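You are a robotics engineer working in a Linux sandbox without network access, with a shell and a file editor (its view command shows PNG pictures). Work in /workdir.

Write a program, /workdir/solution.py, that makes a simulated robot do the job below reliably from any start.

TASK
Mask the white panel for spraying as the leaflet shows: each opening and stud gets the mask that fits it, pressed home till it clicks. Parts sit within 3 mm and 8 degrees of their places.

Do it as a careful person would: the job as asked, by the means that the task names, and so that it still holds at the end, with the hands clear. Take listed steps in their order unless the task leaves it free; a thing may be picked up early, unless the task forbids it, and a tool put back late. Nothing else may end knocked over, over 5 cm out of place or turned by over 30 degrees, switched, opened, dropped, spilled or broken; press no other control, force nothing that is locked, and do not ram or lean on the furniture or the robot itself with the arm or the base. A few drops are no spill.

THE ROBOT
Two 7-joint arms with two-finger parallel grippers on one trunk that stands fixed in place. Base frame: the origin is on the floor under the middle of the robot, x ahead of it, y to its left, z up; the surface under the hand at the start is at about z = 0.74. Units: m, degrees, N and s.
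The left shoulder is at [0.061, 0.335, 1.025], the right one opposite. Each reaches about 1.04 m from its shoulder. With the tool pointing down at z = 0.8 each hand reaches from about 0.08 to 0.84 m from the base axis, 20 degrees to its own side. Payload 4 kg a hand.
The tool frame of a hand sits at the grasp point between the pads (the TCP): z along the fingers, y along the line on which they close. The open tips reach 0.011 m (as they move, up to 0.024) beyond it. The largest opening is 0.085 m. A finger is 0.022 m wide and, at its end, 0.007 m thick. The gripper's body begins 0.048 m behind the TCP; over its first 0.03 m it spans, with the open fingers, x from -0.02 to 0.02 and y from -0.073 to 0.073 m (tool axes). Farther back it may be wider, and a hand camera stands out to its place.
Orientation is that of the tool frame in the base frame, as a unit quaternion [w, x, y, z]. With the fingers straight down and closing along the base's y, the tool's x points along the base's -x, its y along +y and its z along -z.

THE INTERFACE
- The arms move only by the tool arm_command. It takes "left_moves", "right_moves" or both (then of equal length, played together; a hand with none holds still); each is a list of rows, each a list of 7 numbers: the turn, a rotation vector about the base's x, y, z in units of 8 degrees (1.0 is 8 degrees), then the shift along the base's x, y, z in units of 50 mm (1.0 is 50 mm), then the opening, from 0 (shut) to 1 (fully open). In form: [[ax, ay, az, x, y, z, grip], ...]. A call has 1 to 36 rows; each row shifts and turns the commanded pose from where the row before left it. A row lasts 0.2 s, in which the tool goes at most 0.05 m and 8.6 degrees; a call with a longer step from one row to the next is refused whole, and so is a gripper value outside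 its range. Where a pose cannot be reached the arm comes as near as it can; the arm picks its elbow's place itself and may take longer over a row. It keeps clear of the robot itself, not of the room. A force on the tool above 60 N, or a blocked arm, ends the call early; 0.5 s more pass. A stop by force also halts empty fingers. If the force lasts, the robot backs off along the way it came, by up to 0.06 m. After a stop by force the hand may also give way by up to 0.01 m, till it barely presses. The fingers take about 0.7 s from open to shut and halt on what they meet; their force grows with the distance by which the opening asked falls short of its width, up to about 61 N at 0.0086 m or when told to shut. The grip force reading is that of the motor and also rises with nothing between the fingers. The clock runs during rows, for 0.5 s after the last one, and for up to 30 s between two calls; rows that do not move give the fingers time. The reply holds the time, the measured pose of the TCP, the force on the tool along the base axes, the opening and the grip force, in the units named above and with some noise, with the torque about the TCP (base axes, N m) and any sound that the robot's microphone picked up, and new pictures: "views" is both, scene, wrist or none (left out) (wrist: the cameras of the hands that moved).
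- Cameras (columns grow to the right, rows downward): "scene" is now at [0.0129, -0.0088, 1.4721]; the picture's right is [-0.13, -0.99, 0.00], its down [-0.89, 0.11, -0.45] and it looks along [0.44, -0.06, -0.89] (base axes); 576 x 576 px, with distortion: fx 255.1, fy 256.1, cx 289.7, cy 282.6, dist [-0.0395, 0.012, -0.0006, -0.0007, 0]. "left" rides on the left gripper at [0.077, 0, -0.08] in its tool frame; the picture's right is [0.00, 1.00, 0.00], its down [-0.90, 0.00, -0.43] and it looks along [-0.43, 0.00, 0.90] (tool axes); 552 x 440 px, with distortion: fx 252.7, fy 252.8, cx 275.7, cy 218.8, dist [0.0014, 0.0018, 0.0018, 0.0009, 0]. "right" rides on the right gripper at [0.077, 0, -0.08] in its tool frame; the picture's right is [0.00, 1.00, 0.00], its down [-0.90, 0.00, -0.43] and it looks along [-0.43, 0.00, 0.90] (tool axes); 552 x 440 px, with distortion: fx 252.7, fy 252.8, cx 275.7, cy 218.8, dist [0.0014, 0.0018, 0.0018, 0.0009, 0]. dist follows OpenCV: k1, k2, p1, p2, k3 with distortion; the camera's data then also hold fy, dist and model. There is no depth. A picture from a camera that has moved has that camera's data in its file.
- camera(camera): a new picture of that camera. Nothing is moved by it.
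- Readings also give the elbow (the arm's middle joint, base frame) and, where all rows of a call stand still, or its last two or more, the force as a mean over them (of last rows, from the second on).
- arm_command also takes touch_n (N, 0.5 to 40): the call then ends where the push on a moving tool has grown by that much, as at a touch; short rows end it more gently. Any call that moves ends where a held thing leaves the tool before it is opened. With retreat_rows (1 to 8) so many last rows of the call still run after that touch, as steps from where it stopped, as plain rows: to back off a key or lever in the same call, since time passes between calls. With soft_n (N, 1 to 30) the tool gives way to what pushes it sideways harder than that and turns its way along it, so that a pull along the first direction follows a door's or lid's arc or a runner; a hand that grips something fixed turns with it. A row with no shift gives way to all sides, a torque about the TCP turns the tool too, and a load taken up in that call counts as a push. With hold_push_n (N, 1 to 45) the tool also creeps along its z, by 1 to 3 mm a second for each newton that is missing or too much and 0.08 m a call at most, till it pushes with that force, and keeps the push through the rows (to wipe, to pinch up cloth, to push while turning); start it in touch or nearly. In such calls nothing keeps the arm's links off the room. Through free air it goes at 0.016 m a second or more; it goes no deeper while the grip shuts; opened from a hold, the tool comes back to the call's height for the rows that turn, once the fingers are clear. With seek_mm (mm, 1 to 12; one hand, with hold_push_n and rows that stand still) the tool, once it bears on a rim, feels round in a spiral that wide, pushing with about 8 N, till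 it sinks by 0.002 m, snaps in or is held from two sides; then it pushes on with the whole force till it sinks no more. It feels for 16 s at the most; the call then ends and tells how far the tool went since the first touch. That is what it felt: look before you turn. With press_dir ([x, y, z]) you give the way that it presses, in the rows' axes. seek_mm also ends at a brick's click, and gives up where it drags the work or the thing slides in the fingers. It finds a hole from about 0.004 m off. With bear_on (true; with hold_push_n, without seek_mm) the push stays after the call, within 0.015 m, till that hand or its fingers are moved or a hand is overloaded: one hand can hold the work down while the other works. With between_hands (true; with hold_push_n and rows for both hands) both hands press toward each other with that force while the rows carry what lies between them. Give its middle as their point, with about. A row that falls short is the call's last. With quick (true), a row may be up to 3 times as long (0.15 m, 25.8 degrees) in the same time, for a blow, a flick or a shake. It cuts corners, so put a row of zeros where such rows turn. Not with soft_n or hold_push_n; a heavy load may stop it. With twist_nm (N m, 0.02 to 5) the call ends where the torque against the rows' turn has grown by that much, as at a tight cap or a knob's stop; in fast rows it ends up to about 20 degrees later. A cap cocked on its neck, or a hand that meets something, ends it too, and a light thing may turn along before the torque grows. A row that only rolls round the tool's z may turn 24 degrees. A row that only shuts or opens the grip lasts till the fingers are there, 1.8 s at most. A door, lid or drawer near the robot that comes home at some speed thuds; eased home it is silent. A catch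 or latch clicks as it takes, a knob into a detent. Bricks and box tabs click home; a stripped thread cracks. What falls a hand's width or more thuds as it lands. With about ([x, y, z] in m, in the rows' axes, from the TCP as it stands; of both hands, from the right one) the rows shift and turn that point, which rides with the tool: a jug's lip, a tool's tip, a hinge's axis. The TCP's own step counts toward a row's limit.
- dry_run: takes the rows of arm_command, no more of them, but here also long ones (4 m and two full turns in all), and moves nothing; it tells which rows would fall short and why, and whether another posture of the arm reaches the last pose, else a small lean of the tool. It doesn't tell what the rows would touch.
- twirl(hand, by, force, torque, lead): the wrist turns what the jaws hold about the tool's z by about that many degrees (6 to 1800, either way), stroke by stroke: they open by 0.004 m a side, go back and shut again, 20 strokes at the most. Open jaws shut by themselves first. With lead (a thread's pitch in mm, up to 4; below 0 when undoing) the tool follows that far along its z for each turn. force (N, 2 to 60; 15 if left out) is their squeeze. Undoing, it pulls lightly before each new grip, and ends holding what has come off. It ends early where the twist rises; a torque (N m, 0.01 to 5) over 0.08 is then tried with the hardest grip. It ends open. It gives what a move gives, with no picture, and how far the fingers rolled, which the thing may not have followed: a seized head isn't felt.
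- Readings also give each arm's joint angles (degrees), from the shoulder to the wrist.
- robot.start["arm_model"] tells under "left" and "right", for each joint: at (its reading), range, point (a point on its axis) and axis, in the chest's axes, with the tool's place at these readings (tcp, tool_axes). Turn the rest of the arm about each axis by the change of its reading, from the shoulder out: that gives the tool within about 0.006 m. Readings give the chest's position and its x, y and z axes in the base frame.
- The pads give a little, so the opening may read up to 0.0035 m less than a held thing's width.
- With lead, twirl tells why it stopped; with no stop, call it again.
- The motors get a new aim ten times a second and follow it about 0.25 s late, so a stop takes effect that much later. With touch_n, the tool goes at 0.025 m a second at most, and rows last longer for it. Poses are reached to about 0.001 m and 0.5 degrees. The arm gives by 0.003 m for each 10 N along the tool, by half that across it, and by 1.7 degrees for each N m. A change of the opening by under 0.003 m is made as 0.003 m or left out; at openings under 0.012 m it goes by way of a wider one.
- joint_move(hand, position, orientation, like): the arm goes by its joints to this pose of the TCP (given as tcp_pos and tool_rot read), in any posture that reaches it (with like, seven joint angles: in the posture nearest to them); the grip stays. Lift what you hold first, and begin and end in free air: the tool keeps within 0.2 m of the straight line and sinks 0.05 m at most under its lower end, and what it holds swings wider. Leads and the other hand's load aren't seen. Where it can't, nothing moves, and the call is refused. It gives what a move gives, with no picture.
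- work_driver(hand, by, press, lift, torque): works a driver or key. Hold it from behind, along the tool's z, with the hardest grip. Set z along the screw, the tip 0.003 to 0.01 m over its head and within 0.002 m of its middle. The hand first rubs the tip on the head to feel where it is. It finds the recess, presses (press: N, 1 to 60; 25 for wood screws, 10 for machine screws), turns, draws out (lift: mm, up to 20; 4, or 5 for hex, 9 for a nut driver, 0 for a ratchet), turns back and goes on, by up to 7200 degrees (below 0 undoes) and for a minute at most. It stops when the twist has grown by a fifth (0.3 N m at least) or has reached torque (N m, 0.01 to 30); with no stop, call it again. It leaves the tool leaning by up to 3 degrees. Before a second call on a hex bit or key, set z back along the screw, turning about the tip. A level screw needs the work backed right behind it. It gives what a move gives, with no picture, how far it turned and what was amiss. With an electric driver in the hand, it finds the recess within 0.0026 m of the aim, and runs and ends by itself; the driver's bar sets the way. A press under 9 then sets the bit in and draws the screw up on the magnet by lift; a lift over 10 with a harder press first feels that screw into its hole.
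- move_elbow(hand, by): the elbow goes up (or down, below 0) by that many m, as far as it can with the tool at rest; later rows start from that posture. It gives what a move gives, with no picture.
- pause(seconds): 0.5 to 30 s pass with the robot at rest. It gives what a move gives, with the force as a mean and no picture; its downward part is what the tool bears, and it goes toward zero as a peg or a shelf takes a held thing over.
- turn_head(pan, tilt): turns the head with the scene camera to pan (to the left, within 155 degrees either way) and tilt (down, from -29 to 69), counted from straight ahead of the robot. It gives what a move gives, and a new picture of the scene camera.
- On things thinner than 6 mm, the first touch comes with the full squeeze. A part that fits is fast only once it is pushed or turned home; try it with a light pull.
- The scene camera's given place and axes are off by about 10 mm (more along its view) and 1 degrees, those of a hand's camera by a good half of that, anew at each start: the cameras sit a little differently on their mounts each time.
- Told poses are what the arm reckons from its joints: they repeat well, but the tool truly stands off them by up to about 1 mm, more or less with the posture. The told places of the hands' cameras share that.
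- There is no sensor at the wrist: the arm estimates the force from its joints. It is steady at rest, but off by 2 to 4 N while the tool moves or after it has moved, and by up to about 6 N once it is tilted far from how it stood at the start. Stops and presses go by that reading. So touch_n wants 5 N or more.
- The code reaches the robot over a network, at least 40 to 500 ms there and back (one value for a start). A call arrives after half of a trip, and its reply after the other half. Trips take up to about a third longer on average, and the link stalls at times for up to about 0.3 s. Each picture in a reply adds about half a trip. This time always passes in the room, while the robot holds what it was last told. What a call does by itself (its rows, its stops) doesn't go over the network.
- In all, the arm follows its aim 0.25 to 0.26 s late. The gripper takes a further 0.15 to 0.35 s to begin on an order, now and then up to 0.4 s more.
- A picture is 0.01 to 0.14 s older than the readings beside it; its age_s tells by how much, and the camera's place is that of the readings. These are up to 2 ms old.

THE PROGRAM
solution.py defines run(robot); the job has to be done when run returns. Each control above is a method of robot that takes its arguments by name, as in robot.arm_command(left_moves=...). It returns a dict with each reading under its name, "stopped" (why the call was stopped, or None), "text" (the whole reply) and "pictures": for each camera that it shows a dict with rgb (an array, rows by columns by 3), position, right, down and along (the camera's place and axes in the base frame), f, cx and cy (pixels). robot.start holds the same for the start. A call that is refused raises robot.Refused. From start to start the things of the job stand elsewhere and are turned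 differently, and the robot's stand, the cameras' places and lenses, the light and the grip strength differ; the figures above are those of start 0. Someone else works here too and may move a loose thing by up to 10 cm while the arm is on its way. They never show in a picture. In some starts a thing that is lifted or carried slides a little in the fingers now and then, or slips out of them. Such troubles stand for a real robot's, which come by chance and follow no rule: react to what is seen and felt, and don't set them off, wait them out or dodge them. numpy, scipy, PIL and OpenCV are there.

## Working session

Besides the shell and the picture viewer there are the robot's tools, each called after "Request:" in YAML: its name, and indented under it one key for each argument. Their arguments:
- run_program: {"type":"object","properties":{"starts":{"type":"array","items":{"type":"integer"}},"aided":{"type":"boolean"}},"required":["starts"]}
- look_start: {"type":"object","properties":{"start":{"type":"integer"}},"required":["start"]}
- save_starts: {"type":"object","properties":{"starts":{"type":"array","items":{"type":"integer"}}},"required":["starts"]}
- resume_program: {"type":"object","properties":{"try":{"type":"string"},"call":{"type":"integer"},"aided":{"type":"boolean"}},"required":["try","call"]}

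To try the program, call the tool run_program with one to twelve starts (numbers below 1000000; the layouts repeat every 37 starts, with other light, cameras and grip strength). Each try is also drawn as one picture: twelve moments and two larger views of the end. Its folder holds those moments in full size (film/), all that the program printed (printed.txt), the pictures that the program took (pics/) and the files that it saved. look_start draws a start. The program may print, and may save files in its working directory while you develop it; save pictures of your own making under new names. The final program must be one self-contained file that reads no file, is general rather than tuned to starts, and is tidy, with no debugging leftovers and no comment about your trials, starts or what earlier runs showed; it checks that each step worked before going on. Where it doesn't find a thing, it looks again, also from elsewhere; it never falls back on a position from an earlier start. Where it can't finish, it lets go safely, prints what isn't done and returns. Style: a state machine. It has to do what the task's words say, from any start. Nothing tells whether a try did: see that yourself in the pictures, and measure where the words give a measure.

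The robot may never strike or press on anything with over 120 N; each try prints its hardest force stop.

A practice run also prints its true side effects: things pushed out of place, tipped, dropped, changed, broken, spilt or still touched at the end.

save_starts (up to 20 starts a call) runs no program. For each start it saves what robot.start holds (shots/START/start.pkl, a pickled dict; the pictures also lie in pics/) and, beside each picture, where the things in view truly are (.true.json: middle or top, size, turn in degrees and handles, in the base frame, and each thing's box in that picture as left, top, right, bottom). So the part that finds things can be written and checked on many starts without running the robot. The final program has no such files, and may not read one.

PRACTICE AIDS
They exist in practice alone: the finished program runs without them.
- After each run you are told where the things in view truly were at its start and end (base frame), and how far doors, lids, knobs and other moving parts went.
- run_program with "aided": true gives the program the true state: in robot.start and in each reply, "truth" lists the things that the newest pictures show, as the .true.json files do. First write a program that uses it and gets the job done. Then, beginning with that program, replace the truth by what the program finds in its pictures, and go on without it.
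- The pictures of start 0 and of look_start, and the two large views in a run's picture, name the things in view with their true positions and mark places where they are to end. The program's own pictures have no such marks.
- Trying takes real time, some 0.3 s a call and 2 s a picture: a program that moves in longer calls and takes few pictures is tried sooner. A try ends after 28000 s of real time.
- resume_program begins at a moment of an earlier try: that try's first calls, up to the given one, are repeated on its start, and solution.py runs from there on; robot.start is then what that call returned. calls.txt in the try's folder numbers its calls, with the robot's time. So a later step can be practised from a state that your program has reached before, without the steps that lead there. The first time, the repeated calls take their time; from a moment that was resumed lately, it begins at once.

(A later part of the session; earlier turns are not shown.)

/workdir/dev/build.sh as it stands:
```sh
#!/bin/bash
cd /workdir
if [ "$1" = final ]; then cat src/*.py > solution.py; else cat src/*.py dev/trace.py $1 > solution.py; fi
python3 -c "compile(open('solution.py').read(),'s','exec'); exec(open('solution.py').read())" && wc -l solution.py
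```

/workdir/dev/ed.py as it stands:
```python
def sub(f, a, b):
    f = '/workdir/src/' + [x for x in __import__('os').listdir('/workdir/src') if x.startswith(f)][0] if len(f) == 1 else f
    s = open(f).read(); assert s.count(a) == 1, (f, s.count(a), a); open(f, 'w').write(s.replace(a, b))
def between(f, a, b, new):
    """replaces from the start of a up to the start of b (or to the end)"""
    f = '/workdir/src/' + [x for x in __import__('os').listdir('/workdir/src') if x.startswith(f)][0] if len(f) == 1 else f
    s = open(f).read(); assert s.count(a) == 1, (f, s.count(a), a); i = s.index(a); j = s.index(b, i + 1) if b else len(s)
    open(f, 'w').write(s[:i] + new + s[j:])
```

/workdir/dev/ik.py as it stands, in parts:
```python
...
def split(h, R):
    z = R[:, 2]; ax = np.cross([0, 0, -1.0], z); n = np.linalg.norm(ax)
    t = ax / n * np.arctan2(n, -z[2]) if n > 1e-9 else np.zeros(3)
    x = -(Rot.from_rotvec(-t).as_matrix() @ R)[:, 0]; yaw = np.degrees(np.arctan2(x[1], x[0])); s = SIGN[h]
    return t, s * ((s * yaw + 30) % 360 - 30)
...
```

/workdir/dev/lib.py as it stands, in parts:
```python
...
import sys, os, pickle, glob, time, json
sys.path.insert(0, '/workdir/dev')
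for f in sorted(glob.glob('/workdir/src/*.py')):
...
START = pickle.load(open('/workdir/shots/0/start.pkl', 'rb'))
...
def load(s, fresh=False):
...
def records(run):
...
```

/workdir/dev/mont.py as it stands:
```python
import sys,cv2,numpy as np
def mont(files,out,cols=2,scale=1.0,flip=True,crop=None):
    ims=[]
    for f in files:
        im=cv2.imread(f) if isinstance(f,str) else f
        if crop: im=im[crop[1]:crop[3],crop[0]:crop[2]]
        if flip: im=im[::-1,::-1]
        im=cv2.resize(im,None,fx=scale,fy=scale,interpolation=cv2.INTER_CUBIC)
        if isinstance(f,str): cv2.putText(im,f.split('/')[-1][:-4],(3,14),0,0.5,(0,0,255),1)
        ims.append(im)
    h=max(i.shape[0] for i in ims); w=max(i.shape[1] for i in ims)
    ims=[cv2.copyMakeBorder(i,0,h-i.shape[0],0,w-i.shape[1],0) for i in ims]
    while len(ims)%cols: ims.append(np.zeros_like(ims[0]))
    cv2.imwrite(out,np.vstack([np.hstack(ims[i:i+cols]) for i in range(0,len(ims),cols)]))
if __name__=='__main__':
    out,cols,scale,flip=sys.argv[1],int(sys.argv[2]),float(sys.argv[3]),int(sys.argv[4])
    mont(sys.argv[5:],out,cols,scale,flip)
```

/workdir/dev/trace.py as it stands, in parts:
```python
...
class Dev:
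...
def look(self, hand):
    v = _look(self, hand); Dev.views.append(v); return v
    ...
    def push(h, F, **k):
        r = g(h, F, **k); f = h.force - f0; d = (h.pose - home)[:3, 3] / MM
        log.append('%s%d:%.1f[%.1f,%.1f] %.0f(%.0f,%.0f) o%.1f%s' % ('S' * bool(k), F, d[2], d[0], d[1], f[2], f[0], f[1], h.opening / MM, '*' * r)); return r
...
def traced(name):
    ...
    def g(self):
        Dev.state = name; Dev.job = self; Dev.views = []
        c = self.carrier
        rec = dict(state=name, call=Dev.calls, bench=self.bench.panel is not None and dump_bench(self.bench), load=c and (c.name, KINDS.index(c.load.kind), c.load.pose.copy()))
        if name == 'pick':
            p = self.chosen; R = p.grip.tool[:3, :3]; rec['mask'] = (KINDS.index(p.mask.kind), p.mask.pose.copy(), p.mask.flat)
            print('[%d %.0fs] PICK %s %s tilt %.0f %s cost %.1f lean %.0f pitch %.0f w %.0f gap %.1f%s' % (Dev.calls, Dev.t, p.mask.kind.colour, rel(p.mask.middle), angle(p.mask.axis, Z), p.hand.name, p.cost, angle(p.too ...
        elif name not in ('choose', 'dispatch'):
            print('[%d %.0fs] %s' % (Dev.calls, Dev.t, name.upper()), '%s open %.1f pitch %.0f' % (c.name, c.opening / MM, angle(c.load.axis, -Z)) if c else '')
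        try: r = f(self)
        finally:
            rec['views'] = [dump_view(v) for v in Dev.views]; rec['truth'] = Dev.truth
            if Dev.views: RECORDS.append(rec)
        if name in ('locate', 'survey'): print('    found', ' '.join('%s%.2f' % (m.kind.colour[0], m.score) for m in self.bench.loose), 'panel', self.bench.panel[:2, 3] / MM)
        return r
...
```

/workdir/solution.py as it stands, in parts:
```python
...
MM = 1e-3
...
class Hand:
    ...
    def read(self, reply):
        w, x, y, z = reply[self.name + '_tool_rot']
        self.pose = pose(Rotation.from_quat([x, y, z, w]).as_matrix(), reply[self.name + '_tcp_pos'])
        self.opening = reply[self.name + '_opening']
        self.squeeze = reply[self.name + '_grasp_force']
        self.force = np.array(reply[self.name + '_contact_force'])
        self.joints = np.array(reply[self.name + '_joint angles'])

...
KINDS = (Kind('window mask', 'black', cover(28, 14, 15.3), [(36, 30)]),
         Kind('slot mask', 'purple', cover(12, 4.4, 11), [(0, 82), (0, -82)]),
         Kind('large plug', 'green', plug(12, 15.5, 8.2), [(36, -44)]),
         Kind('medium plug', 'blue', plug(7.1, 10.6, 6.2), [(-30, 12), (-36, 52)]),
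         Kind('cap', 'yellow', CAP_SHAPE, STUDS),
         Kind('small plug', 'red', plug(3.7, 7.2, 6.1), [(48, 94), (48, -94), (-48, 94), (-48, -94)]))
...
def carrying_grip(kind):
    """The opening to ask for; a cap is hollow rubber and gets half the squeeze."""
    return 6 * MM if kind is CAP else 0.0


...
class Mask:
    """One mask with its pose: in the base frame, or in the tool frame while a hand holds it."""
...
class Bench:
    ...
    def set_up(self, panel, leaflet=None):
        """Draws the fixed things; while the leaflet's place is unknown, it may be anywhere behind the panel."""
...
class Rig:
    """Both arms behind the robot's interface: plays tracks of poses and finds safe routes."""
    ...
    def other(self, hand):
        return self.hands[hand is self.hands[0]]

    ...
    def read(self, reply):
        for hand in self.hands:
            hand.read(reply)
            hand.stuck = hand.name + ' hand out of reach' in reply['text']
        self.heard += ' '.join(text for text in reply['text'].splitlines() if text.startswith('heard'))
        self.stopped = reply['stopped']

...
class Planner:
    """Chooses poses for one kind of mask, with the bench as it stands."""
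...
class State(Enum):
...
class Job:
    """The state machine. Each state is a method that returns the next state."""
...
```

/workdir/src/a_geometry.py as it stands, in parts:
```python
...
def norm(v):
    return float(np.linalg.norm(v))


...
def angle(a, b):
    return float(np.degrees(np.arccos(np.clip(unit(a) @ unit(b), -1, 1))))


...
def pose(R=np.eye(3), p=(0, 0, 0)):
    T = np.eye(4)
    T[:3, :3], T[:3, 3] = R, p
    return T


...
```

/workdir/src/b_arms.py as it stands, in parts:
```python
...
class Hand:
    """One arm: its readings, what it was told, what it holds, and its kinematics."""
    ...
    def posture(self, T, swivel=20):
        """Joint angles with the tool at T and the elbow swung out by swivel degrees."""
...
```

```bash
cd /workdir; grep -v "reg \|fit \|^    hollow [-0-9.]*$" runs/016_start7/printed.txt | cut -c1-190 | sed -n 1,110p
```

```text
[0 0s] LOCATE 
    found b0.94 p0.90 p0.92 g0.93 b0.90 b0.89 y0.89 y0.91 y0.89 r0.85 r0.87 r0.87 r0.85 panel [624.5  -0.8]
[19 23s] PICK black [ 97 317  16] tilt 0 left cost 0.5 lean 0 pitch 0 w 11 gap 4.0 
[26 47s] SEAT left open 11.5 pitch 0
    press 8:1.6[0.5,0.0] 8(-2,1) o12.2 | 22:1.5[0.6,0.0] 21(-7,4) o12.2 | 34:1.3[0.6,0.0] 34(-10,6) o12.2 | 45:0.5[0.3,0.3] 44(-16,9) o12.2* | 3:0.5[0.3,0.3] 2(-0,-0) o12.2
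[41 77s] PICK purple [ 34 302   8] tilt 96 left cost 5.2 lean 4 pitch 100 w 31 gap 1.5 
pick: the fingers missed the slot mask
[49 95s] RECOVER 
[51 98s] SURVEY 
    found p0.92 p0.90 g0.93 b0.90 b0.90 y0.89 y0.91 y0.87 r0.86 r0.87 r0.87 r0.86 panel [624.5  -0.8]
[70 124s] PICK purple [125 316   8] tilt 96 left cost 1.7 lean 4 pitch 100 w 31 gap 4.0 
[78 147s] HAND_OVER left open 29.4 pitch 100
[89 169s] SEAT right open 11.5 pitch 0
    press 8:1.7[0.3,-0.0] 9(-1,-2) o12.2 | 22:0.7[0.2,-0.4] 22(-6,-5) o12.2* | 3:0.7[0.2,-0.4] 3(1,-2) o12.2
[104 204s] PICK purple [ 82 156   8] tilt 96 left cost 1.0 lean 12 pitch 108 w 31 gap 4.0 MOVE 
    text: left hand out of reach, approached as far as the arm can: row 23 (row 23: joint 7 at its end (1 is at the shoulder); short by 0.004 m and 1.0 degrees)
    text: left hand out of reach, approached as far as the arm can: row 1 (row 1: joint 7 at its end (1 is at the shoulder); short by 0.026 m and 5.0 degrees)
    text: left hand out of reach, approached as far as the arm can: row 1 (row 1: joint 7 at its end (1 is at the shoulder); short by 0.025 m and 7.0 degrees)
    text: left hand out of reach, approached as far as the arm can: row 1 (row 1: joint 7 at its end (1 is at the shoulder); short by 0.025 m and 7.0 degrees)
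pick: no clear way for the arms
[109 217s] RECOVER 
[113 232s] SURVEY 
    found p0.92 g0.93 b0.90 b0.90 y0.89 y0.91 y0.86 r0.86 r0.86 r0.87 r0.85 panel [624.5  -0.8]
[132 255s] PICK purple [ 82 156   8] tilt 96 left cost 1.0 lean 12 pitch 108 w 31 gap 4.0 MOVE 
[138 280s] SET_DOWN left open 29.4 pitch 109
[142 292s] PICK purple [-150  -40    8] tilt 96 right cost 1.7 lean 4 pitch 100 w 31 gap 4.0 
[149 307s] HAND_OVER right open 30.1 pitch 100
[159 325s] SEAT left open 11.5 pitch 0
    press 8:1.7[0.5,0.2] 9(-2,1) o12.2 | 22:1.2[0.5,-0.1] 22(-6,3) o12.2 | 34:0.2[0.5,-0.2] 36(-11,6) o12.2* | 3:0.2[0.5,-0.1] 5(0,-0) o12.2
[176 362s] PICK green [-159   19   18] tilt 0 right cost 0.0 lean 0 pitch 0 w 17 gap 4.0 
[184 379s] SEAT right open 15.7 pitch 0
    press 8:1.7[0.3,-0.1] 8(-2,-1) o16.0 | 22:0.3[-0.2,0.2] 22(-9,-5) o16.0* | 3:0.3[-0.2,0.2] 3(-2,-1) o16.0
[199 406s] PICK blue [-160 -144   10] tilt 100 right cost 1.3 lean 10 pitch 90 w 21 gap 4.0 
[207 421s] HAND_OVER right open 19.5 pitch 90
[215 437s] SEAT left open 12.2 pitch 0
    press 8:2.1[0.6,-0.9] 9(-1,1) o12.5 | 22:0.9[-0.2,-1.0] 22(-5,4) o12.5* | 3:0.9[-0.2,-0.9] 4(2,-0) o12.5
[230 463s] PICK blue [-87 -32  10] tilt 100 left cost 1.8 lean 0 pitch 100 w 35 gap 4.0 MOVE 
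[236 477s] SET_DOWN left open 33.3 pitch 100
    stopped: stopped in row 8 (left hand): the force on the tool changed by as much as was asked; the commanded pose now lies on the row's line, as far along as th
[240 486s] PICK blue [-160    0   10] tilt 100 left cost 1.3 lean 10 pitch 90 w 21 gap 4.0 
[248 502s] HAND_OVER left open 19.5 pitch 90
[258 522s] SEAT right open 12.2 pitch 0
    press 8:1.9[0.1,0.1] 8(-1,-1) o12.5 | 22:0.7[-0.3,0.6] 24(-7,-6) o12.5* | 3:0.8[-0.3,0.6] 3(-1,-0) o12.5
[274 558s] PICK yellow [ -15 -317    7] tilt 90 right cost 1.3 lean 0 pitch 90 w 13 gap 4.0 hollow 0.49
[280 575s] HAND_OVER right open 9.6 pitch 90
[283 579s] HAND_OVER right open 9.6 pitch 83
[292 597s] SEAT left open 10.2 pitch 10
    ease 10.2/30N -> 2.9/0N in 10
seat: the cap doesn't show between the fingers
[305 621s] RECOVER left open 2.9 pitch 10
[307 624s] SURVEY 
    found y0.89 y0.92 y0.87 r0.86 r0.85 r0.88 r0.86 panel [624.5  -0.8]
[326 650s] PICK yellow [-190 -235    7] tilt 90 right cost 1.3 lean 0 pitch 90 w 13 gap 4.0 hollow 0.55
[334 672s] HAND_OVER right open 9.9 pitch 90
[344 689s] SEAT left open 9.9 pitch 0
    ease 9.9/34N -> 11.5/0N in 10
seat: the cap doesn't show between the fingers
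[357 712s] RECOVER left open 11.5 pitch 0
[359 715s] SURVEY 
    found y0.84 y0.92 y0.88 r0.85 r0.86 r0.87 r0.85 panel [624.5  -0.8]
[378 740s] PRESS 
    press 8:2.3[0.8,-0.5] 8(-1,2) o0.0 | 22:1.7[1.8,-0.7] 21(-2,4) o0.0 | 34:1.5[2.1,-0.8] 34(-7,7) o0.0 | 45:1.4[2.0,-0.7] 45(-11,10) o0.0 | 3:2.3[0.2,-0.2] 3(0,1) o0.0
[388 769s] PICK yellow [ 10 -46  48] tilt 90 left cost 1.8 lean 12 pitch 96 w 26 gap 4.0 MOVE hollow 2.51
[396 783s] SET_DOWN left open 25.6 pitch 96
[400 796s] PICK yellow [-160   -1    7] tilt 90 left cost 1.3 lean 0 pitch 90 w 13 gap 4.0 hollow 3.18
[408 811s] HAND_OVER left open 9.6 pitch 90
[418 828s] SEAT right open 9.6 pitch 0
    text: left hand out of reach, approached as far as the arm can: row 14 (row 14: the arm would meet the robot's body; short by 0.006 m and 2.0 degrees)
    ease 9.6/38N -> 2.6/0N in 10
seat: the cap doesn't show between the fingers
[434 870s] RECOVER right open 2.6 pitch 0
[436 873s] SURVEY 
    found y0.90 y0.87 r0.86 r0.87 r0.87 r0.85 panel [624.5  -0.8]
[455 901s] PICK yellow [12  4 48] tilt 90 left cost 0.9 lean 0 pitch 90 w 26 gap 4.0 MOVE hollow 2.66
[463 922s] SET_DOWN left open 18.9 pitch 90
[467 932s] PICK yellow [-160    0    7] tilt 90 left cost 1.3 lean 0 pitch 90 w 13 gap 4.0 hollow 3.53
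[474 947s] HAND_OVER left open 9.6 pitch 90
[484 968s] SEAT right open 9.6 pitch 0
    ease 9.6/39N -> 3.2/0N in 10
seat: the cap doesn't show between the fingers
[498 999s] RECOVER right open 3.2 pitch 0
[500 1002s] SURVEY 
    found y0.91 y0.89 r0.86 r0.86 r0.88 r0.86 panel [624.5  -0.8]
[519 1030s] PICK yellow [ 10 -34  48] tilt 90 right cost 1.4 lean 0 pitch 90 w 26 gap 4.0 MOVE hollow 2.95
[527 1053s] SET_DOWN right open 19.2 pitch 90
[531 1061s] PICK yellow [-159    0    7] tilt 90 left cost 1.3 lean 0 pitch 90 w 13 gap 4.0 hollow 3.74
[539 1076s] HAND_OVER left open 9.6 pitch 90
[550 1099s] SEAT right open 9.6 pitch 0
    ease 9.6/38N -> 3.8/0N in 10
seat: the cap doesn't show between the fingers
[564 1132s] RECOVER right open 3.8 pitch 0
[566 1136s] SURVEY 
    found y0.90 y0.91 r0.85 r0.86 r0.87 r0.84 panel [624.5  -0.8]
[585 1164s] PICK yellow [ -5 -22  48] tilt 90 left cost 1.3 lean 0 pitch 90 w 13 gap 4.0 hollow 2.69
[593 1185s] HAND_OVER left open 12.5 pitch 90
[603 1204s] SEAT right open 12.5 pitch 0
    ease 12.5/34N -> 12.5/22N in 1
    press 8:1.0[0.4,-0.2] 8(-2,0) o12.5 | 22:-0.1[0.2,-0.2] 21(-4,-2) o12.5* | 3:-0.1[0.4,-0.3] 2(1,1) o12.5
choose: no room for the fingers round the cap
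[621 1242s] RECOVER 
[623 1246s] SURVEY 
    found y0.88 r0.86 r0.87 r0.88 r0.86 panel [624.5  -0.8]
choose: no room for the fingers round the cap
[642 1274s] RECOVER 
[644 1283s] SURVEY 
    found y0.88 r0.85 r0.86 r0.87 r0.85 panel [624.5  -0.8]
choose: no room for the fingers round the cap
[663 1307s] RECOVER 
[665 1316s] SURVEY 
    found y0.90 r0.85 r0.87 r0.88 r0.84 panel [624.5  -0.8]
```

```bash
cd /workdir; cat > dev/resume.py <<'EOF'
"""usage: resume.py RUN CALL [extra.py]: builds a solution.py that goes on from the state that began at that call"""
import sys, pickle, base64, glob, subprocess
run, call = sys.argv[1], int(sys.argv[2])
d = glob.glob(f'/workdir/runs/{run}*')[0]
R = pickle.load(open(d + '/records.pkl', 'rb'))
rec = next(r for r in R if r['call'] == call)
hands = {}
for r in R:
    for v in r['views']:
        if r['call'] <= call or v['hand'] not in hands: hands[v['hand']] = (v['mount'], v['white'])
blob = base64.b64encode(pickle.dumps(dict(state=rec['state'], bench=rec['bench'], load=rec['load'], hands=hands, call=call, move=rec.get('move', False)))).decode()
extra = open(sys.argv[3]).read() if len(sys.argv) > 3 else ''
open('/tmp/resume_extra.py', 'w').write('''
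import base64
SNAP = pickle.loads(base64.b64decode(%r))
def locate(self):
    d, b = SNAP['bench'], self.bench; Dev.job = self; Dev.calls = SNAP['call']
    b.set_up(d['panel'], d['leaflet']); b.clutter = d['clutter']
    for k, T, flat in d['loose']: m = Mask(KINDS[k], T); m.flat = flat; m.hollow = 0.5; b.loose.append(m)
    for k, i, T in d['seated']: b.seated[KINDS[k], i] = Mask(KINDS[k], T)
    for h in self.rig.hands:
        h.mount_error, h.white = SNAP['hands'][h.name]
        if SNAP['load'] and SNAP['load'][0] == h.name:
            h.load = Mask(KINDS[SNAP['load'][1]], SNAP['load'][2]); h.load.hollow = 2; h.grip = carrying_grip(h.load.kind)
            self.planner = Planner(self.rig, h.load.kind); self.only_to_move = SNAP['move']
    self.calibrated = True
    return State.DISPATCH if SNAP['load'] else State.SURVEY if SNAP['state'] == 'survey' else State.CHOOSE
Job.locate = locate
''' % blob + extra)
subprocess.run(['/workdir/dev/build.sh', '/tmp/resume_extra.py'])
calls = open(d + '/calls.txt').read().splitlines()
while 'camera' in next(l for l in calls if l.split()[0] == str(call)): call -= 1
print('resume', d.split('/')[-1], 'at call', call)
EOF
python3 - <<'EOF'
import sys; sys.path.insert(0,'/workdir/dev')
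from ed import *
sub('/workdir/dev/trace.py', "rec = dict(state=name, call=Dev.calls,", "rec = dict(state=name, call=Dev.calls, move=self.only_to_move,")
EOF
cat > /tmp/x.py <<'EOF'
Rig.ease_grip = lambda self, hand: None
def press_down(self, hand, home, rim):
    def show(t): print('   ', t, ((hand.pose - home)[:3, 3] / MM), hand.force, 'o %.1f sq %.0f' % (hand.opening / MM, hand.squeeze), self.heard)
    show('start')
    for f in (8, 14, 22, 34):
        c = self.push(hand, f); show(f)
        if c: break
    self.push(hand, 3)
    self.look(hand); self.look(self.other(hand))
    raise KeyboardInterrupt
Rig.press_down = press_down
_r = run
def run(robot):
    try: _r(robot)
    except KeyboardInterrupt: pass
EOF
python3 dev/resume.py 016_start7 484 /tmp/x.py
```

```text
2227 solution.py
resume 016_start7 at call 484
```

Request:
resume_program:
  try: "016_start7"
  call: 484
  aided: true

```text
start 7: the program ran to its end; ended at 1001 s after 14 calls; force stops 0; side effects: mk stud is still touched; picture: runs/017_start7/film.png
truly, at the start (base frame, m): window mask middle [0.722, 0.318, 0.755], turned 78.0 degrees; slot mask middle [0.659, 0.302, 0.748], turned 51.0 degrees; slot mask middle [0.707, 0.156, 0.748], turned 20.0 degrees; large masking plug middle [0.465, 0.018, 0.757], turned -179.0 degrees; medium masking plug middle [0.537, -0.032, 0.749], turned 115.0 degrees; medium masking plug middle [0.465, -0.144, 0.749], turned -106.0 degrees; masking cap middle [0.61, -0.317, 0.746], turned 106.0 degrees; masking cap middle [0.716, 0.041, 0.746], turned -65.0 degrees; masking cap middle [0.435, -0.235, 0.746], turned -167.0 degrees; small masking plug middle [0.525, 0.027, 0.747], turned -160.0 degrees; small masking plug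 middle [0.479, 0.243, 0.747], turned 17.0 degrees; small masking plug middle [0.593, 0.332, 0.747], turned 96.0 degrees; small masking plug middle [0.433, 0.242, 0.747], turned 124.0 degrees; retaining ring middle [0.54, -0.41, 0.748], turned 90.0 degrees; clogged nozzle middle [0.65, -0.437, 0.762], turned 90.0 degrees; sample cover middle [0.535, 0.46, 0.755], turned 0.0 degrees
truly, at the end (base frame, m): window mask middle [0.661, 0.03, 0.79], turned 90.0 degrees; slot mask middle [0.625, -0.082, 0.79], turned -90.0 degrees; slot mask middle [0.625, 0.082, 0.79], turned 90.0 degrees; large masking plug middle [0.661, -0.044, 0.79], turned 33.0 degrees; medium masking plug middle [0.589, 0.052, 0.79], turned 138.0 degrees; medium masking plug middle [0.595, 0.012, 0.79], turned -143.0 degrees; masking cap middle [0.617, -0.038, 0.794], turned -142.0 degrees; masking cap middle [0.579, -0.024, 0.795], turned -126.0 degrees; small masking plug middle [0.525, 0.027, 0.747], turned -160.0 degrees; small masking plug middle [0.479, 0.243, 0.747], turned 17.0 degrees; small masking plug middle [0.593, 0.332, 0.747], turned 96.0 degrees; small masking plug middle [0.433, 0.242, 0.747], turned 124.0 degrees; leaflet middle [0.834, 0.0, 0.873], turned -90.0 degrees; retaining ring middle [0.54, -0.41, 0.748], turned 90.0 degrees; clogged nozzle middle [0.65, -0.437, 0.762], turned 90.0 degrees; air cap middle [0.54, -0.49, 0.758], turned -90.0 degrees
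truly, parts that move: brown mailer right inner wall turns from 90 (shut) to 0 (open) degrees: 0 at the start, 0 to 0 on the way, 0 at the end; brown mailer right wall top turns from 90 (shut) to 0 (open) degrees: 0 at the start, 0 to 0 on the way, 0 at the end
[484 0s] SEAT right open 9.6 pitch 0
    reg 168 [-0.1 -0.4 -0.2 -1.3  0.2  0.9]
    reg 195 [-1.4  0.4  0.1 -0.1  2.3 -0.3]
    fit 0.90 d [ 1.  -0.5  0.5] 2.2deg terr [ 0.2 -0.7 -1.9] 0
    start [ 0.7 -0.2 16.1] [ 1.   0.5 -0.5] o 12.5 sq 54 
    8 [ 0.8 -0.1  1.6] [ 0.4 -0.9  8.2] o 12.5 sq 54 
    14 [ 0.8 -0.1  1.4] [-0.4 -2.  15.1] o 12.5 sq 54 
    22 [ 0.6 -0.4  0.3] [-4.9 -4.2 22.7] o 12.5 sq 53 heard: snap
END calls 498 sim 1000 real 48 seated 7
```

```bash
cd /workdir; awk '/^\[370 /,/^\[554 /' runs/016_start2/printed.txt | grep -v "fit [-0].[0-5]\|fit -0" | cut -c1-170; cat dev/v1.py
```

```text
[370 687s] SURVEY 
    found y0.93 y0.86 y0.86 r0.89 r0.88 r0.87 r0.88 panel [575.1 -99.3]
[389 711s] PRESS 
    press 8:1.9[0.6,0.1] 9(-0,-1) o0.0 | 22:0.8[1.0,0.3] 24(-5,-5) o0.0* | 3:0.7[-0.1,-0.1] 3(1,-1) o0.0
[397 730s] PICK yellow [-99 -49   7] tilt 90 right cost 0.7 lean 12 pitch 102 w 13 gap 4.0 MOVE hollow 1.30
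    reg 110 [ 0.7  1.4  0.8  0.6 -1.5 -0. ]
    fit 0.95 d [-0.4  0.2  0. ] 0.3deg terr [-0.4  0.2  0.2] -0
    hollow 0.65
[404 746s] SET_DOWN right open 10.0 pitch 102
[408 756s] PICK yellow [-120   70    7] tilt 90 right cost 1.3 lean 0 pitch 90 w 13 gap 4.0 hollow 1.95
    reg 81 [ 0.2  1.4  0.2 -2.6  5.3 -0.1]
    fit 0.94 d [ 1.9 -0.7  0. ] 0.7deg terr [ 0.1 -0.4  0.2] -0
    hollow 2.05
[416 774s] HAND_OVER right open 9.2 pitch 90
    fit 0.77 d [1.  1.3 0.9] 0.2deg terr [ 1.3  0.2 -0.4] 1
    fit 0.78 d [1.  1.6 0.4] 4.8deg terr [ 1.3  0.4 -0.9] -4
    fit 0.78 d [ 1.  -2.4  4.6] 4.9deg terr [ 1.2  0.7 -0.9] -4
    fit 0.75 d [ 1.  -1.9  6.1] 10.5deg terr [ 1.2 -0.6  0.3] 11
    fit 0.77 d [ 1.   5.2 -3.4] 12.3deg terr [ 1.3  0.1 -1.1] -7
    fit 0.70 d [ 0.9  1.9 16.2] 8.9deg terr [1.1 6.1 3.1] 32
    fit 0.76 d [ 1.1  7.4 -3.8] 1.3deg terr [ 1.4 -0.5 -1.8] -40
    hollow 0.80
[424 787s] SEAT left open 10.4 pitch 0
    ease 10.4/22N -> 3.6/0N in 10
    reg 139 [-0.1  0.   0.1 -1.3  0.4  0.4]
    reg 128 [ 0.1  1.7  0.5  0.9 -2.8  1.1]
seat: the cap doesn't show between the fingers
[437 808s] RECOVER left open 3.6 pitch 0
[439 811s] SURVEY 
    found y0.86 y0.85 r0.89 r0.87 r0.87 r0.86 panel [575.1 -99.3]
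[458 835s] PRESS 
    press 8:1.9[-0.2,-0.9] 10(-0,1) o0.0 | 22:0.7[0.3,-0.9] 24(-4,6) o0.0* | 3:0.8[-0.1,-0.6] 5(0,1) o0.0
[466 856s] PICK yellow [  54 -292    7] tilt 90 right cost 1.1 lean 12 pitch 89 w 24 gap 4.0 MOVE hollow 0.56
    reg 96 [0.6 0.1 0.  1.5 1.5 0.3]
    fit 0.92 d [0.1 0.1 0. ] 0.4deg terr [1.2 1.1 0.2] 0
    hollow 0.90
[473 873s] SET_DOWN right open 16.8 pitch 89
[477 885s] PICK yellow [-120   70    7] tilt 90 left cost 1.3 lean 0 pitch 90 w 13 gap 4.0 hollow 1.46
    reg 70 [-1.2 -2.5 -0.7 -2.7 -0.6 -3.4]
    fit 0.94 d [ 2.  -0.8 -0. ] 3.3deg terr [ 0.1 -0.1  0.2] 0
    hollow 0.78
[485 901s] HAND_OVER left open 10.0 pitch 90
    fit 0.79 d [-0.8  4.2 -0.5] 0.6deg terr [-0.2  2.2 -0.6] -2
    fit 0.78 d [-0.8  4.2 -0.6] 2.2deg terr [-0.2  2.1 -0.7] -3
    hollow 0.00
[488 904s] HAND_OVER left open 10.0 pitch 89
    fit 0.78 d [-0.2  0.2 -0.3] 0.5deg terr [-0.5  1.9 -0.3] -2
    fit 0.78 d [-0.2  0.2 -0.4] 1.8deg terr [-0.5  1.9 -0.5] -3
    fit 0.78 d [-0.2  4.1  3.9] 2.0deg terr [-0.5  1.6 -0.5] -3
    fit 0.78 d [-0.2  3.   3.3] 13.7deg terr [-0.5  1.9  0.3] 5
    fit 0.76 d [-0.2 -3.1 -2.6] 14.0deg terr [-0.5  2.1 -0.8] -7
    fit 0.79 d [-0.3  7.8 11.6] 6.9deg terr [-0.6  3.1  2.8] 32
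    fit 0.76 d [-0.2 -4.1 -1.6] 11.0deg terr [-0.6  3.  -1.5] -40
    hollow 0.00
[498 918s] SEAT right open 10.4 pitch 0
    ease 10.4/22N -> 3.6/0N in 10
    reg 143 [ 0.2  0.1  0.7  0.9 -1.3 -0.4]
    reg 155 [-0.5 -1.5 -1.4 -1.3 -1.9 -0.2]
seat: the cap doesn't show between the fingers
[511 938s] RECOVER right open 3.6 pitch 0
[513 941s] SURVEY 
    found y0.92 r0.89 r0.87 r0.87 r0.87 panel [575.1 -99.3]
[532 966s] PICK yellow [-30 -37  48] tilt 90 right cost 2.0 lean 0 pitch 90 w 26 gap 4.0 MOVE hollow 2.98
    reg 222 [ 0.7  1.1  1.  -1.5  0.2 -0.6]
    fit 0.93 d [-0.  0.  0.] 0.6deg terr [ 0.2  0.6 -0.3] -0
    hollow 0.00
     heard: pop
[540 988s] SET_DOWN right open 12.4 pitch 90
[544 999s] PICK yellow [-120   70    7] tilt 90 left cost 1.3 lean 0 pitch 90 w 13 gap 4.0 hollow 2.98
    reg 64 [-1.5 -2.2 -0.8 -2.6  0.1 -3.3]
    fit 0.94 d [ 6.  -8.3 -0. ] 39.0deg terr [-0.   0.2  0.2] 0
    hollow 0.99
[546 1004s] PICK yellow [-114   62    7] tilt 90 left cost 2.3 lean 0 pitch 90 w 13 gap 4.0 hollow 3.97
    reg 70 [-1.3 -0.9 -0.7  0.5 -3.3 -1.8]
    fit 0.93 d [ 0.1 -0.3  0. ] 0.6deg terr [ 0.1 -0.1  0.2] 0
    hollow 1.97
[554 1018s] HAND_OVER left open 10.0 pitch 90
import sys; sys.path.insert(0,'dev')
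from lib import *
R=records(sys.argv[1]); calls=list(map(int,sys.argv[2:])); ims=[]
for r in R:
    if r['call'] in calls:
        if r['load']:
            n,k,T=r['load']; own=[v for v in r['views'] if v.hand.name==n][0]; m=Mask(KINDS[k],own.tool@T)
        else: m=Mask(KINDS[r['mask'][0]],r['mask'][1])
        for v in r['views'][:2]:
            im,u,z=big(v,m.middle,m.kind.radius+0.015,400); draw(im,u,z,v,m); cv2.putText(im,'%d %s'%(r['call'],r['state']),(2,14),0,0.5,(0,0,255)); ims.append(im)
mont(ims,'/tmp/m.png',4,1,flip=False)
```

```bash
cd /workdir; cat > /tmp/x.py <<'EOF'
def press_down(self, hand, home, rim):
    def show(t):
        self.look(self.other(hand)); self.look(hand)
        c = [o for o in Dev.truth if o['name'] == 'masking cap' and norm(np.subtract(o['centre'], home[:3, 3])) < 0.05]
        print('   ', t, ((hand.pose - home)[:3, 3] / MM), hand.force, 'o %.1f sq %.0f' % (hand.opening / MM, hand.squeeze), self.heard, c)
    print(hand.name, home, angle(home[:3, 2], -Z))
    show('start')
    for f in (8, 22, 45, 3, 22):
        c = self.push(hand, f); show(f)
        if c: break
    self.push(hand, 3)
    raise KeyboardInterrupt
Rig.press_down = press_down
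_r = run
def run(robot):
    try: _r(robot)
    except KeyboardInterrupt: pass
EOF
python3 dev/resume.py 016_start7 359 /tmp/x.py
```

```text
2229 solution.py
resume 016_start7 at call 359
```

Request:
resume_program:
  try: "016_start7"
  call: 359
  aided: true

```text
start 7: the program ran to its end; ended at 767 s after 33 calls; force stops 0; side effects: mk stud is still touched; picture: runs/018_start7/film.png
truly, at the start (base frame, m): window mask middle [0.722, 0.318, 0.755], turned 78.0 degrees; slot mask middle [0.659, 0.302, 0.748], turned 51.0 degrees; slot mask middle [0.707, 0.156, 0.748], turned 20.0 degrees; large masking plug middle [0.465, 0.018, 0.757], turned -179.0 degrees; medium masking plug middle [0.537, -0.032, 0.749], turned 115.0 degrees; medium masking plug middle [0.465, -0.144, 0.749], turned -106.0 degrees; masking cap middle [0.61, -0.317, 0.746], turned 106.0 degrees; masking cap middle [0.716, 0.041, 0.746], turned -65.0 degrees; masking cap middle [0.435, -0.235, 0.746], turned -167.0 degrees; small masking plug middle [0.525, 0.027, 0.747], turned -160.0 degrees; small masking plug middle [0.479, 0.243, 0.747], turned 17.0 degrees; small masking plug middle [0.593, 0.332, 0.747], turned 96.0 degrees; small masking plug middle [0.433, 0.242, 0.747], turned 124.0 degrees; retaining ring middle [0.54, -0.41, 0.748], turned 90.0 degrees; clogged nozzle middle [0.65, -0.437, 0.762], turned 90.0 degrees; sample cover middle [0.535, 0.46, 0.755], turned 0.0 degrees
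truly, at the end (base frame, m): window mask middle [0.661, 0.03, 0.79], turned 90.0 degrees; slot mask middle [0.625, -0.082, 0.79], turned -90.0 degrees; slot mask middle [0.625, 0.082, 0.79], turned 90.0 degrees; medium masking plug middle [0.589, 0.052, 0.79], turned 138.0 degrees; medium masking plug middle [0.595, 0.012, 0.79], turned -143.0 degrees; masking cap middle [0.579, -0.024, 0.794], turned -128.0 degrees; small masking plug middle [0.525, 0.027, 0.747], turned -160.0 degrees; small masking plug middle [0.479, 0.243, 0.747], turned 17.0 degrees; small masking plug middle [0.593, 0.332, 0.747], turned 96.0 degrees; small masking plug middle [0.433, 0.242, 0.747], turned 124.0 degrees; leaflet middle [0.834, 0.0, 0.873], turned -90.0 degrees; retaining ring middle [0.54, -0.41, 0.748], turned 90.0 degrees; air cap middle [0.54, -0.49, 0.758], turned -90.0 degrees; clogged nozzle middle [0.65, -0.437, 0.762], turned 90.0 degrees; new nozzle middle [0.65, -0.483, 0.762], turned 90.0 degrees
truly, parts that move: brown mailer right inner wall turns from 90 (shut) to 0 (open) degrees: 0 at the start, 0 to 0 on the way, 0 at the end; brown mailer right wall top turns from 90 (shut) to 0 (open) degrees: 0 at the start, 0 to 0 on the way, 0 at the end
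[359 0s] SURVEY 
    found y0.84 y0.92 y0.90 r0.86 r0.86 r0.87 r0.86 panel [624.5  -0.8]
[378 743s] PRESS 
left [[-1.   0.   0.   0.6]
 [ 0.   1.   0.  -0. ]
 [ 0.   0.  -1.   0.8]
 [ 0.   0.   0.   1. ]] 0.0
    start [-0.1  0.2 11.8] [ 1.1 -0.4  0.7] o 0.0 sq 41  [{'name': 'masking cap', 'centre': [0.579, -0.024, 0.795], 'size': [0.013, 0.013, 0.024], 'yaw': -126.0, 'tilt': 0, 'foot_top_z': [0.783, 0.807]}]
    8 [ 1.2 -0.4  2.3] [ 1.2 -0.6  8.9] o 0.0 sq 44  [{'name': 'masking cap', 'centre': [0.579, -0.024, 0.795], 'size': [0.013, 0.013, 0.024], 'yaw': -126.0, 'tilt': 0, 'foot_top_z': [0.783, 0.807]}]
    22 [ 2.1 -0.4  1.7] [-1.7  2.3 22.5] o 0.0 sq 44  [{'name': 'masking cap', 'centre': [0.58, -0.024, 0.795], 'size': [0.013, 0.013, 0.024], 'yaw': -126.0, 'tilt': 4, 'foot_top_z': [0.782, 0.808]}]
    45 [ 2.  -0.5  0.8] [-9.5  8.  44.4] o 0.0 sq 44 heard: snap [{'name': 'masking cap', 'centre': [0.58, -0.024, 0.794], 'size': [0.013, 0.013, 0.024], 'yaw': -127.0, 'tilt': 3, 'foot_top_z': [0.782, 0.807]}]
END calls 392 sim 766 real 40 seated 6
```

```bash
cd /workdir; cat dev/p1.py; cat > dev/j1.py <<'EOF'
import sys; sys.path.insert(0,'dev')
from lib import *
np.set_printoptions(precision=0)
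for run in sys.argv[2:]:
    J=pickle.load(open(glob.glob(f'runs/{run}*/joints.pkl')[0],'rb'))
    D=[]
    for name in ('left','right'):
        h=Hand(name,START); last=None
        for c,st,r in J:
            h.read(r); m=h.posture(h.pose); d=(h.joints-m+180)%360-180
            best=min(range(-40,91,5),key=lambda s:abs((h.joints-h.posture(h.pose,s)+180)%360-180)[:4].sum())
            D.append((best,*d))
            if abs(d).max()>float(sys.argv[1]) and (last is None or abs(last-h.joints).max()>10): print(run,name,c,st,h.joints,m,'sw',best,h.pose[:3,3]*1000,'lean %.0f'%angle(h.pose[:3,2],-Z))
            last=h.joints
    print(np.percentile(D,[0,2,10,50,90,98,100],axis=0))
EOF
python3 dev/j1.py 32 016_start2 016_start7 | head -60
```

```text
import sys; sys.path.insert(0,'dev')
from lib import *
def desc(g):
    R=g.tool[:3,:3]; return 'pitch %d w %.0f'%(angle(R[:,2],-Z)*np.sign(R[2,0]+1e-9),g.width/MM)+(' E2E' if abs(R[2,1])>.9 else '')
for s in (list(map(int,sys.argv[1:])) or SURV):
    rig,views=scene(s); b=rig.bench
    print('== start',s,b.panel[:2,3].round(3),len(b.loose),'clutter',[(carry(inverse(b.foot),c.mean(0))/MM).round().astype(int).tolist() for c in b.clutter])
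    for kind in KINDS:
        while b.free_places(kind):
            t0=time.time(); P=Planner(rig,kind); ms=[m for m in b.loose if m.kind is kind]
            if not ms: print('none',kind.name); break
            p=P.pick(ms,[]); mv=p is None
            if mv: p=P.pick(ms,[],True)
            if p is None:
                print('NO PICK',kind.name,[((carry(inverse(b.foot),m.middle)/MM).round(),round(angle(m.axis,Z))) for m in ms]); m=ms[0]; i=b.free_places(kind)[0]
            else:
                m=p.mask; held=inverse(p.grip.tool); st=P.seating(p.hand,held); how='direct'
                if mv: how='MOVE gripcost %.1f'%p.grip.cost; st=None
                elif not st:
                    mt=P.meeting(p.hand,held,p.grip.width)
                    if mt: st=P.seating_with(rig.other(p.hand),mt.grip); how='meet %.1f z %.2f taker %s'%(mt.cost,mt.place[2,3]-TABLE_Z,desc(mt.grip))
                    else: how='SETDOWN'
                i=st.index if st else b.free_places(kind)[0]
                if p.cost>4 or mv or '-v' in os.environ.get('V',''): print(' %-6s %s tilt %3d | %s cost %.1f lean %2d %s gap %.1f | %s | t %.1f'%(kind.colour,(carry(inverse(b.foot),m.middle)/MM).round().astype(int),angle(m.axis,Z),p.hand.name[0],p.cost,angle(p.tool[:3,2],-Z),desc(p.grip),(p.opening-p.grip.passage)/2/MM,how,time.time()-t0),'%.1f'%m.hollow if kind is CAP else '')
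            b.loose.remove(m); b.seated[kind,i]=Mask(kind,b.place(kind,i))
016_start2 left 13 locate [ 19.  33.   4.  76. -15.  76.   9.] [ -1.  36. -32.  76.   5.  74.  -7.] sw 0 [526. 116. 976.] lean 13
016_start2 left 18 locate [-30.  12. -22. 111.   6.  58. 136.] [-59.  19. -61. 111.  19.  61. 120.] sw 5 [399. 400. 960.] lean 0
016_start2 left 20 pick [ 42.  29.  12. 111.  -9.  41. -83.] [   9.   34.  -36.  111.   27.   45. -118.] sw -5 [397. 103. 842.] lean 0
016_start2 left 51 hand_over [ -6.  56. -51. 102.  -5.  15.  73.] [  7.  46. -28. 104. -57.  24. 118.] sw 40 [475. -82. 849.] lean 45
016_start2 left 78 pick [-25.  68. -72.  76.  54.  73.  58.] [ -9.  49. -26.  77.   9.  57.  86.] sw 65 [614. 220. 834.] lean 12
016_start2 left 88 pick [  8.  63. -76.  96.  68.  75.  87.] [ 27.  40. -31.  98.  30.  48. 114.] sw 60 [407. -17. 832.] lean 4
016_start2 left 96 hand_over [ -11.   62.  -57.  104.    3.   11. -109.] [  5.  48. -27. 106. -72.  28. -45.] sw 50 [476. -83. 848.] lean 50
016_start2 left 107 seat [ -60.   64. -111.  110.   58.   99.   72.] [-59.  19. -61. 111.  19.  60. 120.] sw 85 [400. 399. 959.] lean 0
016_start2 left 123 pick [-66.  47. -96. 110.  48.  81.  88.] [-59.  19. -61. 111.  18.  61. 120.] sw 60 [400. 399. 961.] lean 0
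016_start2 left 131 seat [  83.   74.   12.   68.   68.   72. -138.] [  68.   75.  -20.   68.   94.   92. -142.] sw -10 [ 477. -179.  814.] lean 74
016_start2 left 185 hand_over [-17.  51. -60. 104.   3.  23.  65.] [ -3.  39. -32. 106. -46.  31. 108.] sw 45 [475. -30. 908.] lean 45
016_start2 left 239 survey [ 12.  11. -32.  93.  18.  63. 126.] [-12.  16. -65.  94.  29.  67. 116.] sw 5 [ 448.   89. 1077.] lean 18
016_start2 left 251 survey [ 18.  29.   3.  84. -16.  69.  11.] [ -5.  32. -35.  84.   4.  67.  -6.] sw 0 [512. 122. 972.] lean 14
016_start2 left 256 survey [-32.  13. -25. 111.   6.  58. 135.] [-59.  19. -60. 111.  19.  61. 120.] sw 5 [400. 400. 960.] lean 0
016_start2 left 417 hand_over [-15.  48. -54. 105. -11.  23.  79.] [ -3.  38. -32. 106. -47.  32. 109.] sw 40 [475. -27. 911.] lean 45
016_start2 left 478 pick [ 50.  45.  16.  82. -14.  55. -28.] [ 26.  47. -27.  82.  24.  57. -56.] sw -10 [470. -31. 830.] lean 0
016_start2 left 514 survey [ 39.  15.   5.  86.   6.  67. 139.] [  1.  21. -49.  85.  26.  72. 121.] sw 0 [ 478.   81. 1070.] lean 14
016_start2 left 517 survey [ 23.  31.   3.  80. -10.  68. 155.] [  1.  34. -33.  80.  11.  68. 137.] sw 0 [526. 109. 966.] lean 8
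016_start2 left 520 survey [ 17.  37.  11.  57.  -8.  73. 152.] [ -1.  39. -28.  57.  20.  75. 137.] sw -10 [ 683.  199. 1036.] lean 13
016_start2 left 523 survey [  5.  43.  14.  68. -34.  81. 104.] [-15.  45. -27.  67.  -6.  74.  85.] sw -10 [614. 223. 945.] lean 25
016_start2 left 526 survey [ 33.  39.  34.  70. -33.  87.  22.] [  0.  39. -30.  69.   3.  80.  -5.] sw -25 [538. 117. 979.] lean 15
016_start2 left 529 survey [ 31.  41.   4.  86. -22.  33. 123.] [ 12.  44. -29.  86.  20.  33.  91.] sw 0 [600. -26. 874.] lean 24
016_start2 left 531 survey [  3.  11.  17. 112.  -4.  58. 147.] [-59.  19. -61. 111.  19.  61. 121.] sw -5 [400. 400. 960.] lean 0
016_start2 left 545 pick [ 61.  48.  37.  83. -31.  60. -16.] [ 26.  47. -27.  82.  24.  57. -56.] sw -25 [470. -31. 832.] lean 0
016_start2 left 547 pick [ 56.  47.  26.  80. -22.  58.  15.] [ 28.  48. -27.  79.  23.  58. -18.] sw -20 [473. -48. 833.] lean 0
016_start2 left 555 hand_over [ 38.  44.  19. 105. -85.  53. -46.] [  6.  46. -28. 104. -58.  25. -62.] sw -15 [476. -81. 852.] lean 45
016_start2 left 565 seat [  22.   53.   16.  115. -103.   74.  120.] [ -6.  55. -24. 114. -94.  43. 126.] sw -15 [480. -26. 842.] lean 65
016_start2 left 580 survey [ 62.  13.  36.  91.  -3.  63. 148.] [ -8.  18. -57.  90.  25.  68. 122.] sw -10 [ 467.   93. 1073.] lean 16
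016_start2 left 583 survey [ 39.  30.  32.  87. -27.  68. 169.] [ -3.  31. -36.  86.  10.  64. 138.] sw -15 [518. 118. 967.] lean 10
016_start2 left 586 survey [ 29.  36.  38.  65. -28.  71. 166.] [ -6.  36. -31.  64.  18.  69. 137.] sw -25 [ 673.  210. 1038.] lean 16
016_start2 left 589 survey [ 16.  44.  39.  74. -51.  86. 118.] [-19.  43. -28.  73.  -9.  70.  90.] sw -30 [605. 231. 943.] lean 27
016_start2 left 592 survey [ 44.  42.  59.  77. -48.  92.  35.] [ -4.  36. -32.  76.   2.  75.  -3.] sw -40 [530. 127. 977.] lean 17
016_start2 left 595 survey [ 45.  41.  29.  93. -56.  36. 152.] [ 10.  42. -30.  92.  20.  25.  91.] sw -20 [592. -18. 875.] lean 28
016_start2 left 597 survey [ 32.  15.  55. 112. -14.  60. 159.] [-59.  19. -61. 111.  18.  61. 121.] sw -15 [400. 400. 960.] lean 0
016_start2 left 617 hand_over [ 40.  37.  32. 107. -79.  64. 130.] [ -3.  38. -33. 106. -45.  32. 107.] sw -20 [475. -27. 911.] lean 45
016_start2 right 153 hand_over [-47.  80. -76. 111.  37.  32.  60.] [-24.  50. -27. 112. -56.  43. 144.] sw 75 [ 476. -117.  845.] lean 55
016_start2 right 162 hand_over [-55.  79. -83. 109.  34.  42.  63.] [-32.  45. -29. 110. -47.  50. 137.] sw 75 [ 476. -171.  883.] lean 55
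016_start2 right 163 seat [-57. 105. -86.  86.  30.  60.  87.] [-34.  70. -21.  87. -49.  71. 148.] sw 90 [ 545. -226.  815.] lean 74
016_start2 right 177 pick [-60.  51. -72. 120.  50.  52.  50.] [-43.  31. -39. 121.  15.  36.  86.] sw 50 [ 405. -363.  832.] lean 10
016_start2 right 193 seat [-53. 101. -90.  93.  42.  55.  70.] [-30.  61. -23.  95. -50.  61. 144.] sw 90 [ 540. -187.  835.] lean 66
016_start2 right 216 hand_over [-34.  54. -53. 111. -11.  27. -82.] [-21.  43. -30. 113. -46.  36. -51.] sw 40 [ 474. -116.  851.] lean 45
016_start2 right 224 seat [-56. 101. -94.  94.  51.  62.  64.] [-34.  58. -24.  96. -42.  57. 139.] sw 90 [ 530. -231.  820.] lean 58
016_start2 right 239 survey [ -44.   48. -117.  103.   60.   97.  104.] [ -71.   13. -100.  104.   25.   64.  139.] sw 75 [ 448. -264. 1077.] lean 18
016_start2 right 242 survey [ -41.   64. -105.   96.   63.   95.  110.] [-30.  24. -45.  97.  16.  61. 151.] sw 85 [ 503. -294.  973.] lean 6
016_start2 right 245 survey [ -40.   61. -102.   72.   75.   94.  122.] [-26.  31. -35.  73.  19.  64. 151.] sw 85 [ 654. -383. 1046.] lean 18
016_start2 right 248 survey [-50.  72. -96.  70.  55.  93.  65.] [-34.  42. -28.  71.  -2.  74. 103.] sw 85 [ 593. -408.  946.] lean 21
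016_start2 right 251 survey [-41.  50. -80.  85.  40.  83. -18.] [-25.  30. -37.  87.   9.  71.   9.] sw 55 [ 513. -300.  972.] lean 9
016_start2 right 254 survey [ -60.   64. -112.  110.   58.  100.   72.] [-59.  19. -60. 111.  19.  61. 120.] sw 90 [ 401. -400.  960.] lean 0
016_start2 right 256 survey [-31.  74. -97. 109.  92.  73.  52.] [-13.  32. -37. 111.  37.  20.  86.] sw 85 [ 572. -162.  885.] lean 27
016_start2 right 258 pick [-32.  76. -93.  92.  75.  92.  98.] [-13.  41. -31.  94.  24.  53. 133.] sw 85 [ 549. -280.  844.] lean 1
016_start2 right 266 survey [ -47.   56. -121.  101.   62.  100.  107.] [-72.  13. -90. 102.  17.  62. 152.] sw 90 [ 462. -293. 1074.] lean 16
016_start2 right 269 survey [ -48.   70. -109.   93.   63.   97.  103.] [-36.  27. -41.  94.   6.  62. 152.] sw 90 [ 509. -335.  966.] lean 12
016_start2 right 272 survey [ -40.   66. -106.   63.   77.   98.  129.] [-27.  35. -31.  65.  12.  69. 160.] sw 90 [ 668. -411. 1040.] lean 16
016_start2 right 275 survey [ -48.   77. -101.   60.   57.  100.   69.] [-35.  48. -26.  62.  -6.  83. 106.] sw 90 [ 603. -431.  943.] lean 27
016_start2 right 278 survey [-44.  58. -87.  79.  42.  90. -15.] [-28.  34. -34.  81.   3.  77.  17.] sw 70 [ 525. -326.  975.] lean 16
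016_start2 right 281 survey [ -60.   63. -110.  110.   58.   98.   74.] [-59.  19. -60. 111.  19.  61. 121.] sw 85 [ 401. -400.  960.] lean 0
016_start2 right 283 survey [-37.  80. -99. 105.  87.  69.  65.] [-19.  36. -34. 106.  -2.  21. 131.] sw 90 [ 588. -182.  876.] lean 29
016_start2 right 285 pick [-27.  72. -68.  63.  43. 101. -46.] [-13.  57. -24.  64.  10.  90. -24.] sw 65 [ 531. -316.  838.] lean 30
016_start2 right 293 hand_over [ -37.   86. -100.  109.   72.   64.   18.] [-17.  39. -32. 111. -28.  33. 106.] sw 90 [ 475. -116.  857.] lean 35
016_start2 right 303 seat [ -54.  111. -108.   95.   64.   73.   55.] [-34.  58. -24.  96. -42.  57. 140.] sw 90 [ 529. -230.  820.] lean 58Traceback (most recent call last):
  File "/workdir/dev/j1.py", line 13, in <module>
    if abs(d).max()>float(sys.argv[1]) and (last is None or abs(last-h.joints).max()>10): print(run,name,c,st,h.joints,m,'sw',best,h.pose[:3,3]*1000,'lean %.0f'%angle(h.pose[:3,2],-Z))
                                                                                          ~~~~~^^^^^^^^^^^^^^^^^^^^^^^^^^^^^^^^^^^^^^^^^^^^^^^^^^^^^^^^^^^^^^^^^^^^^^^^^^^^^^^^^^^^^^^^^
BrokenPipeError: [Errno 32] Broken pipe
```

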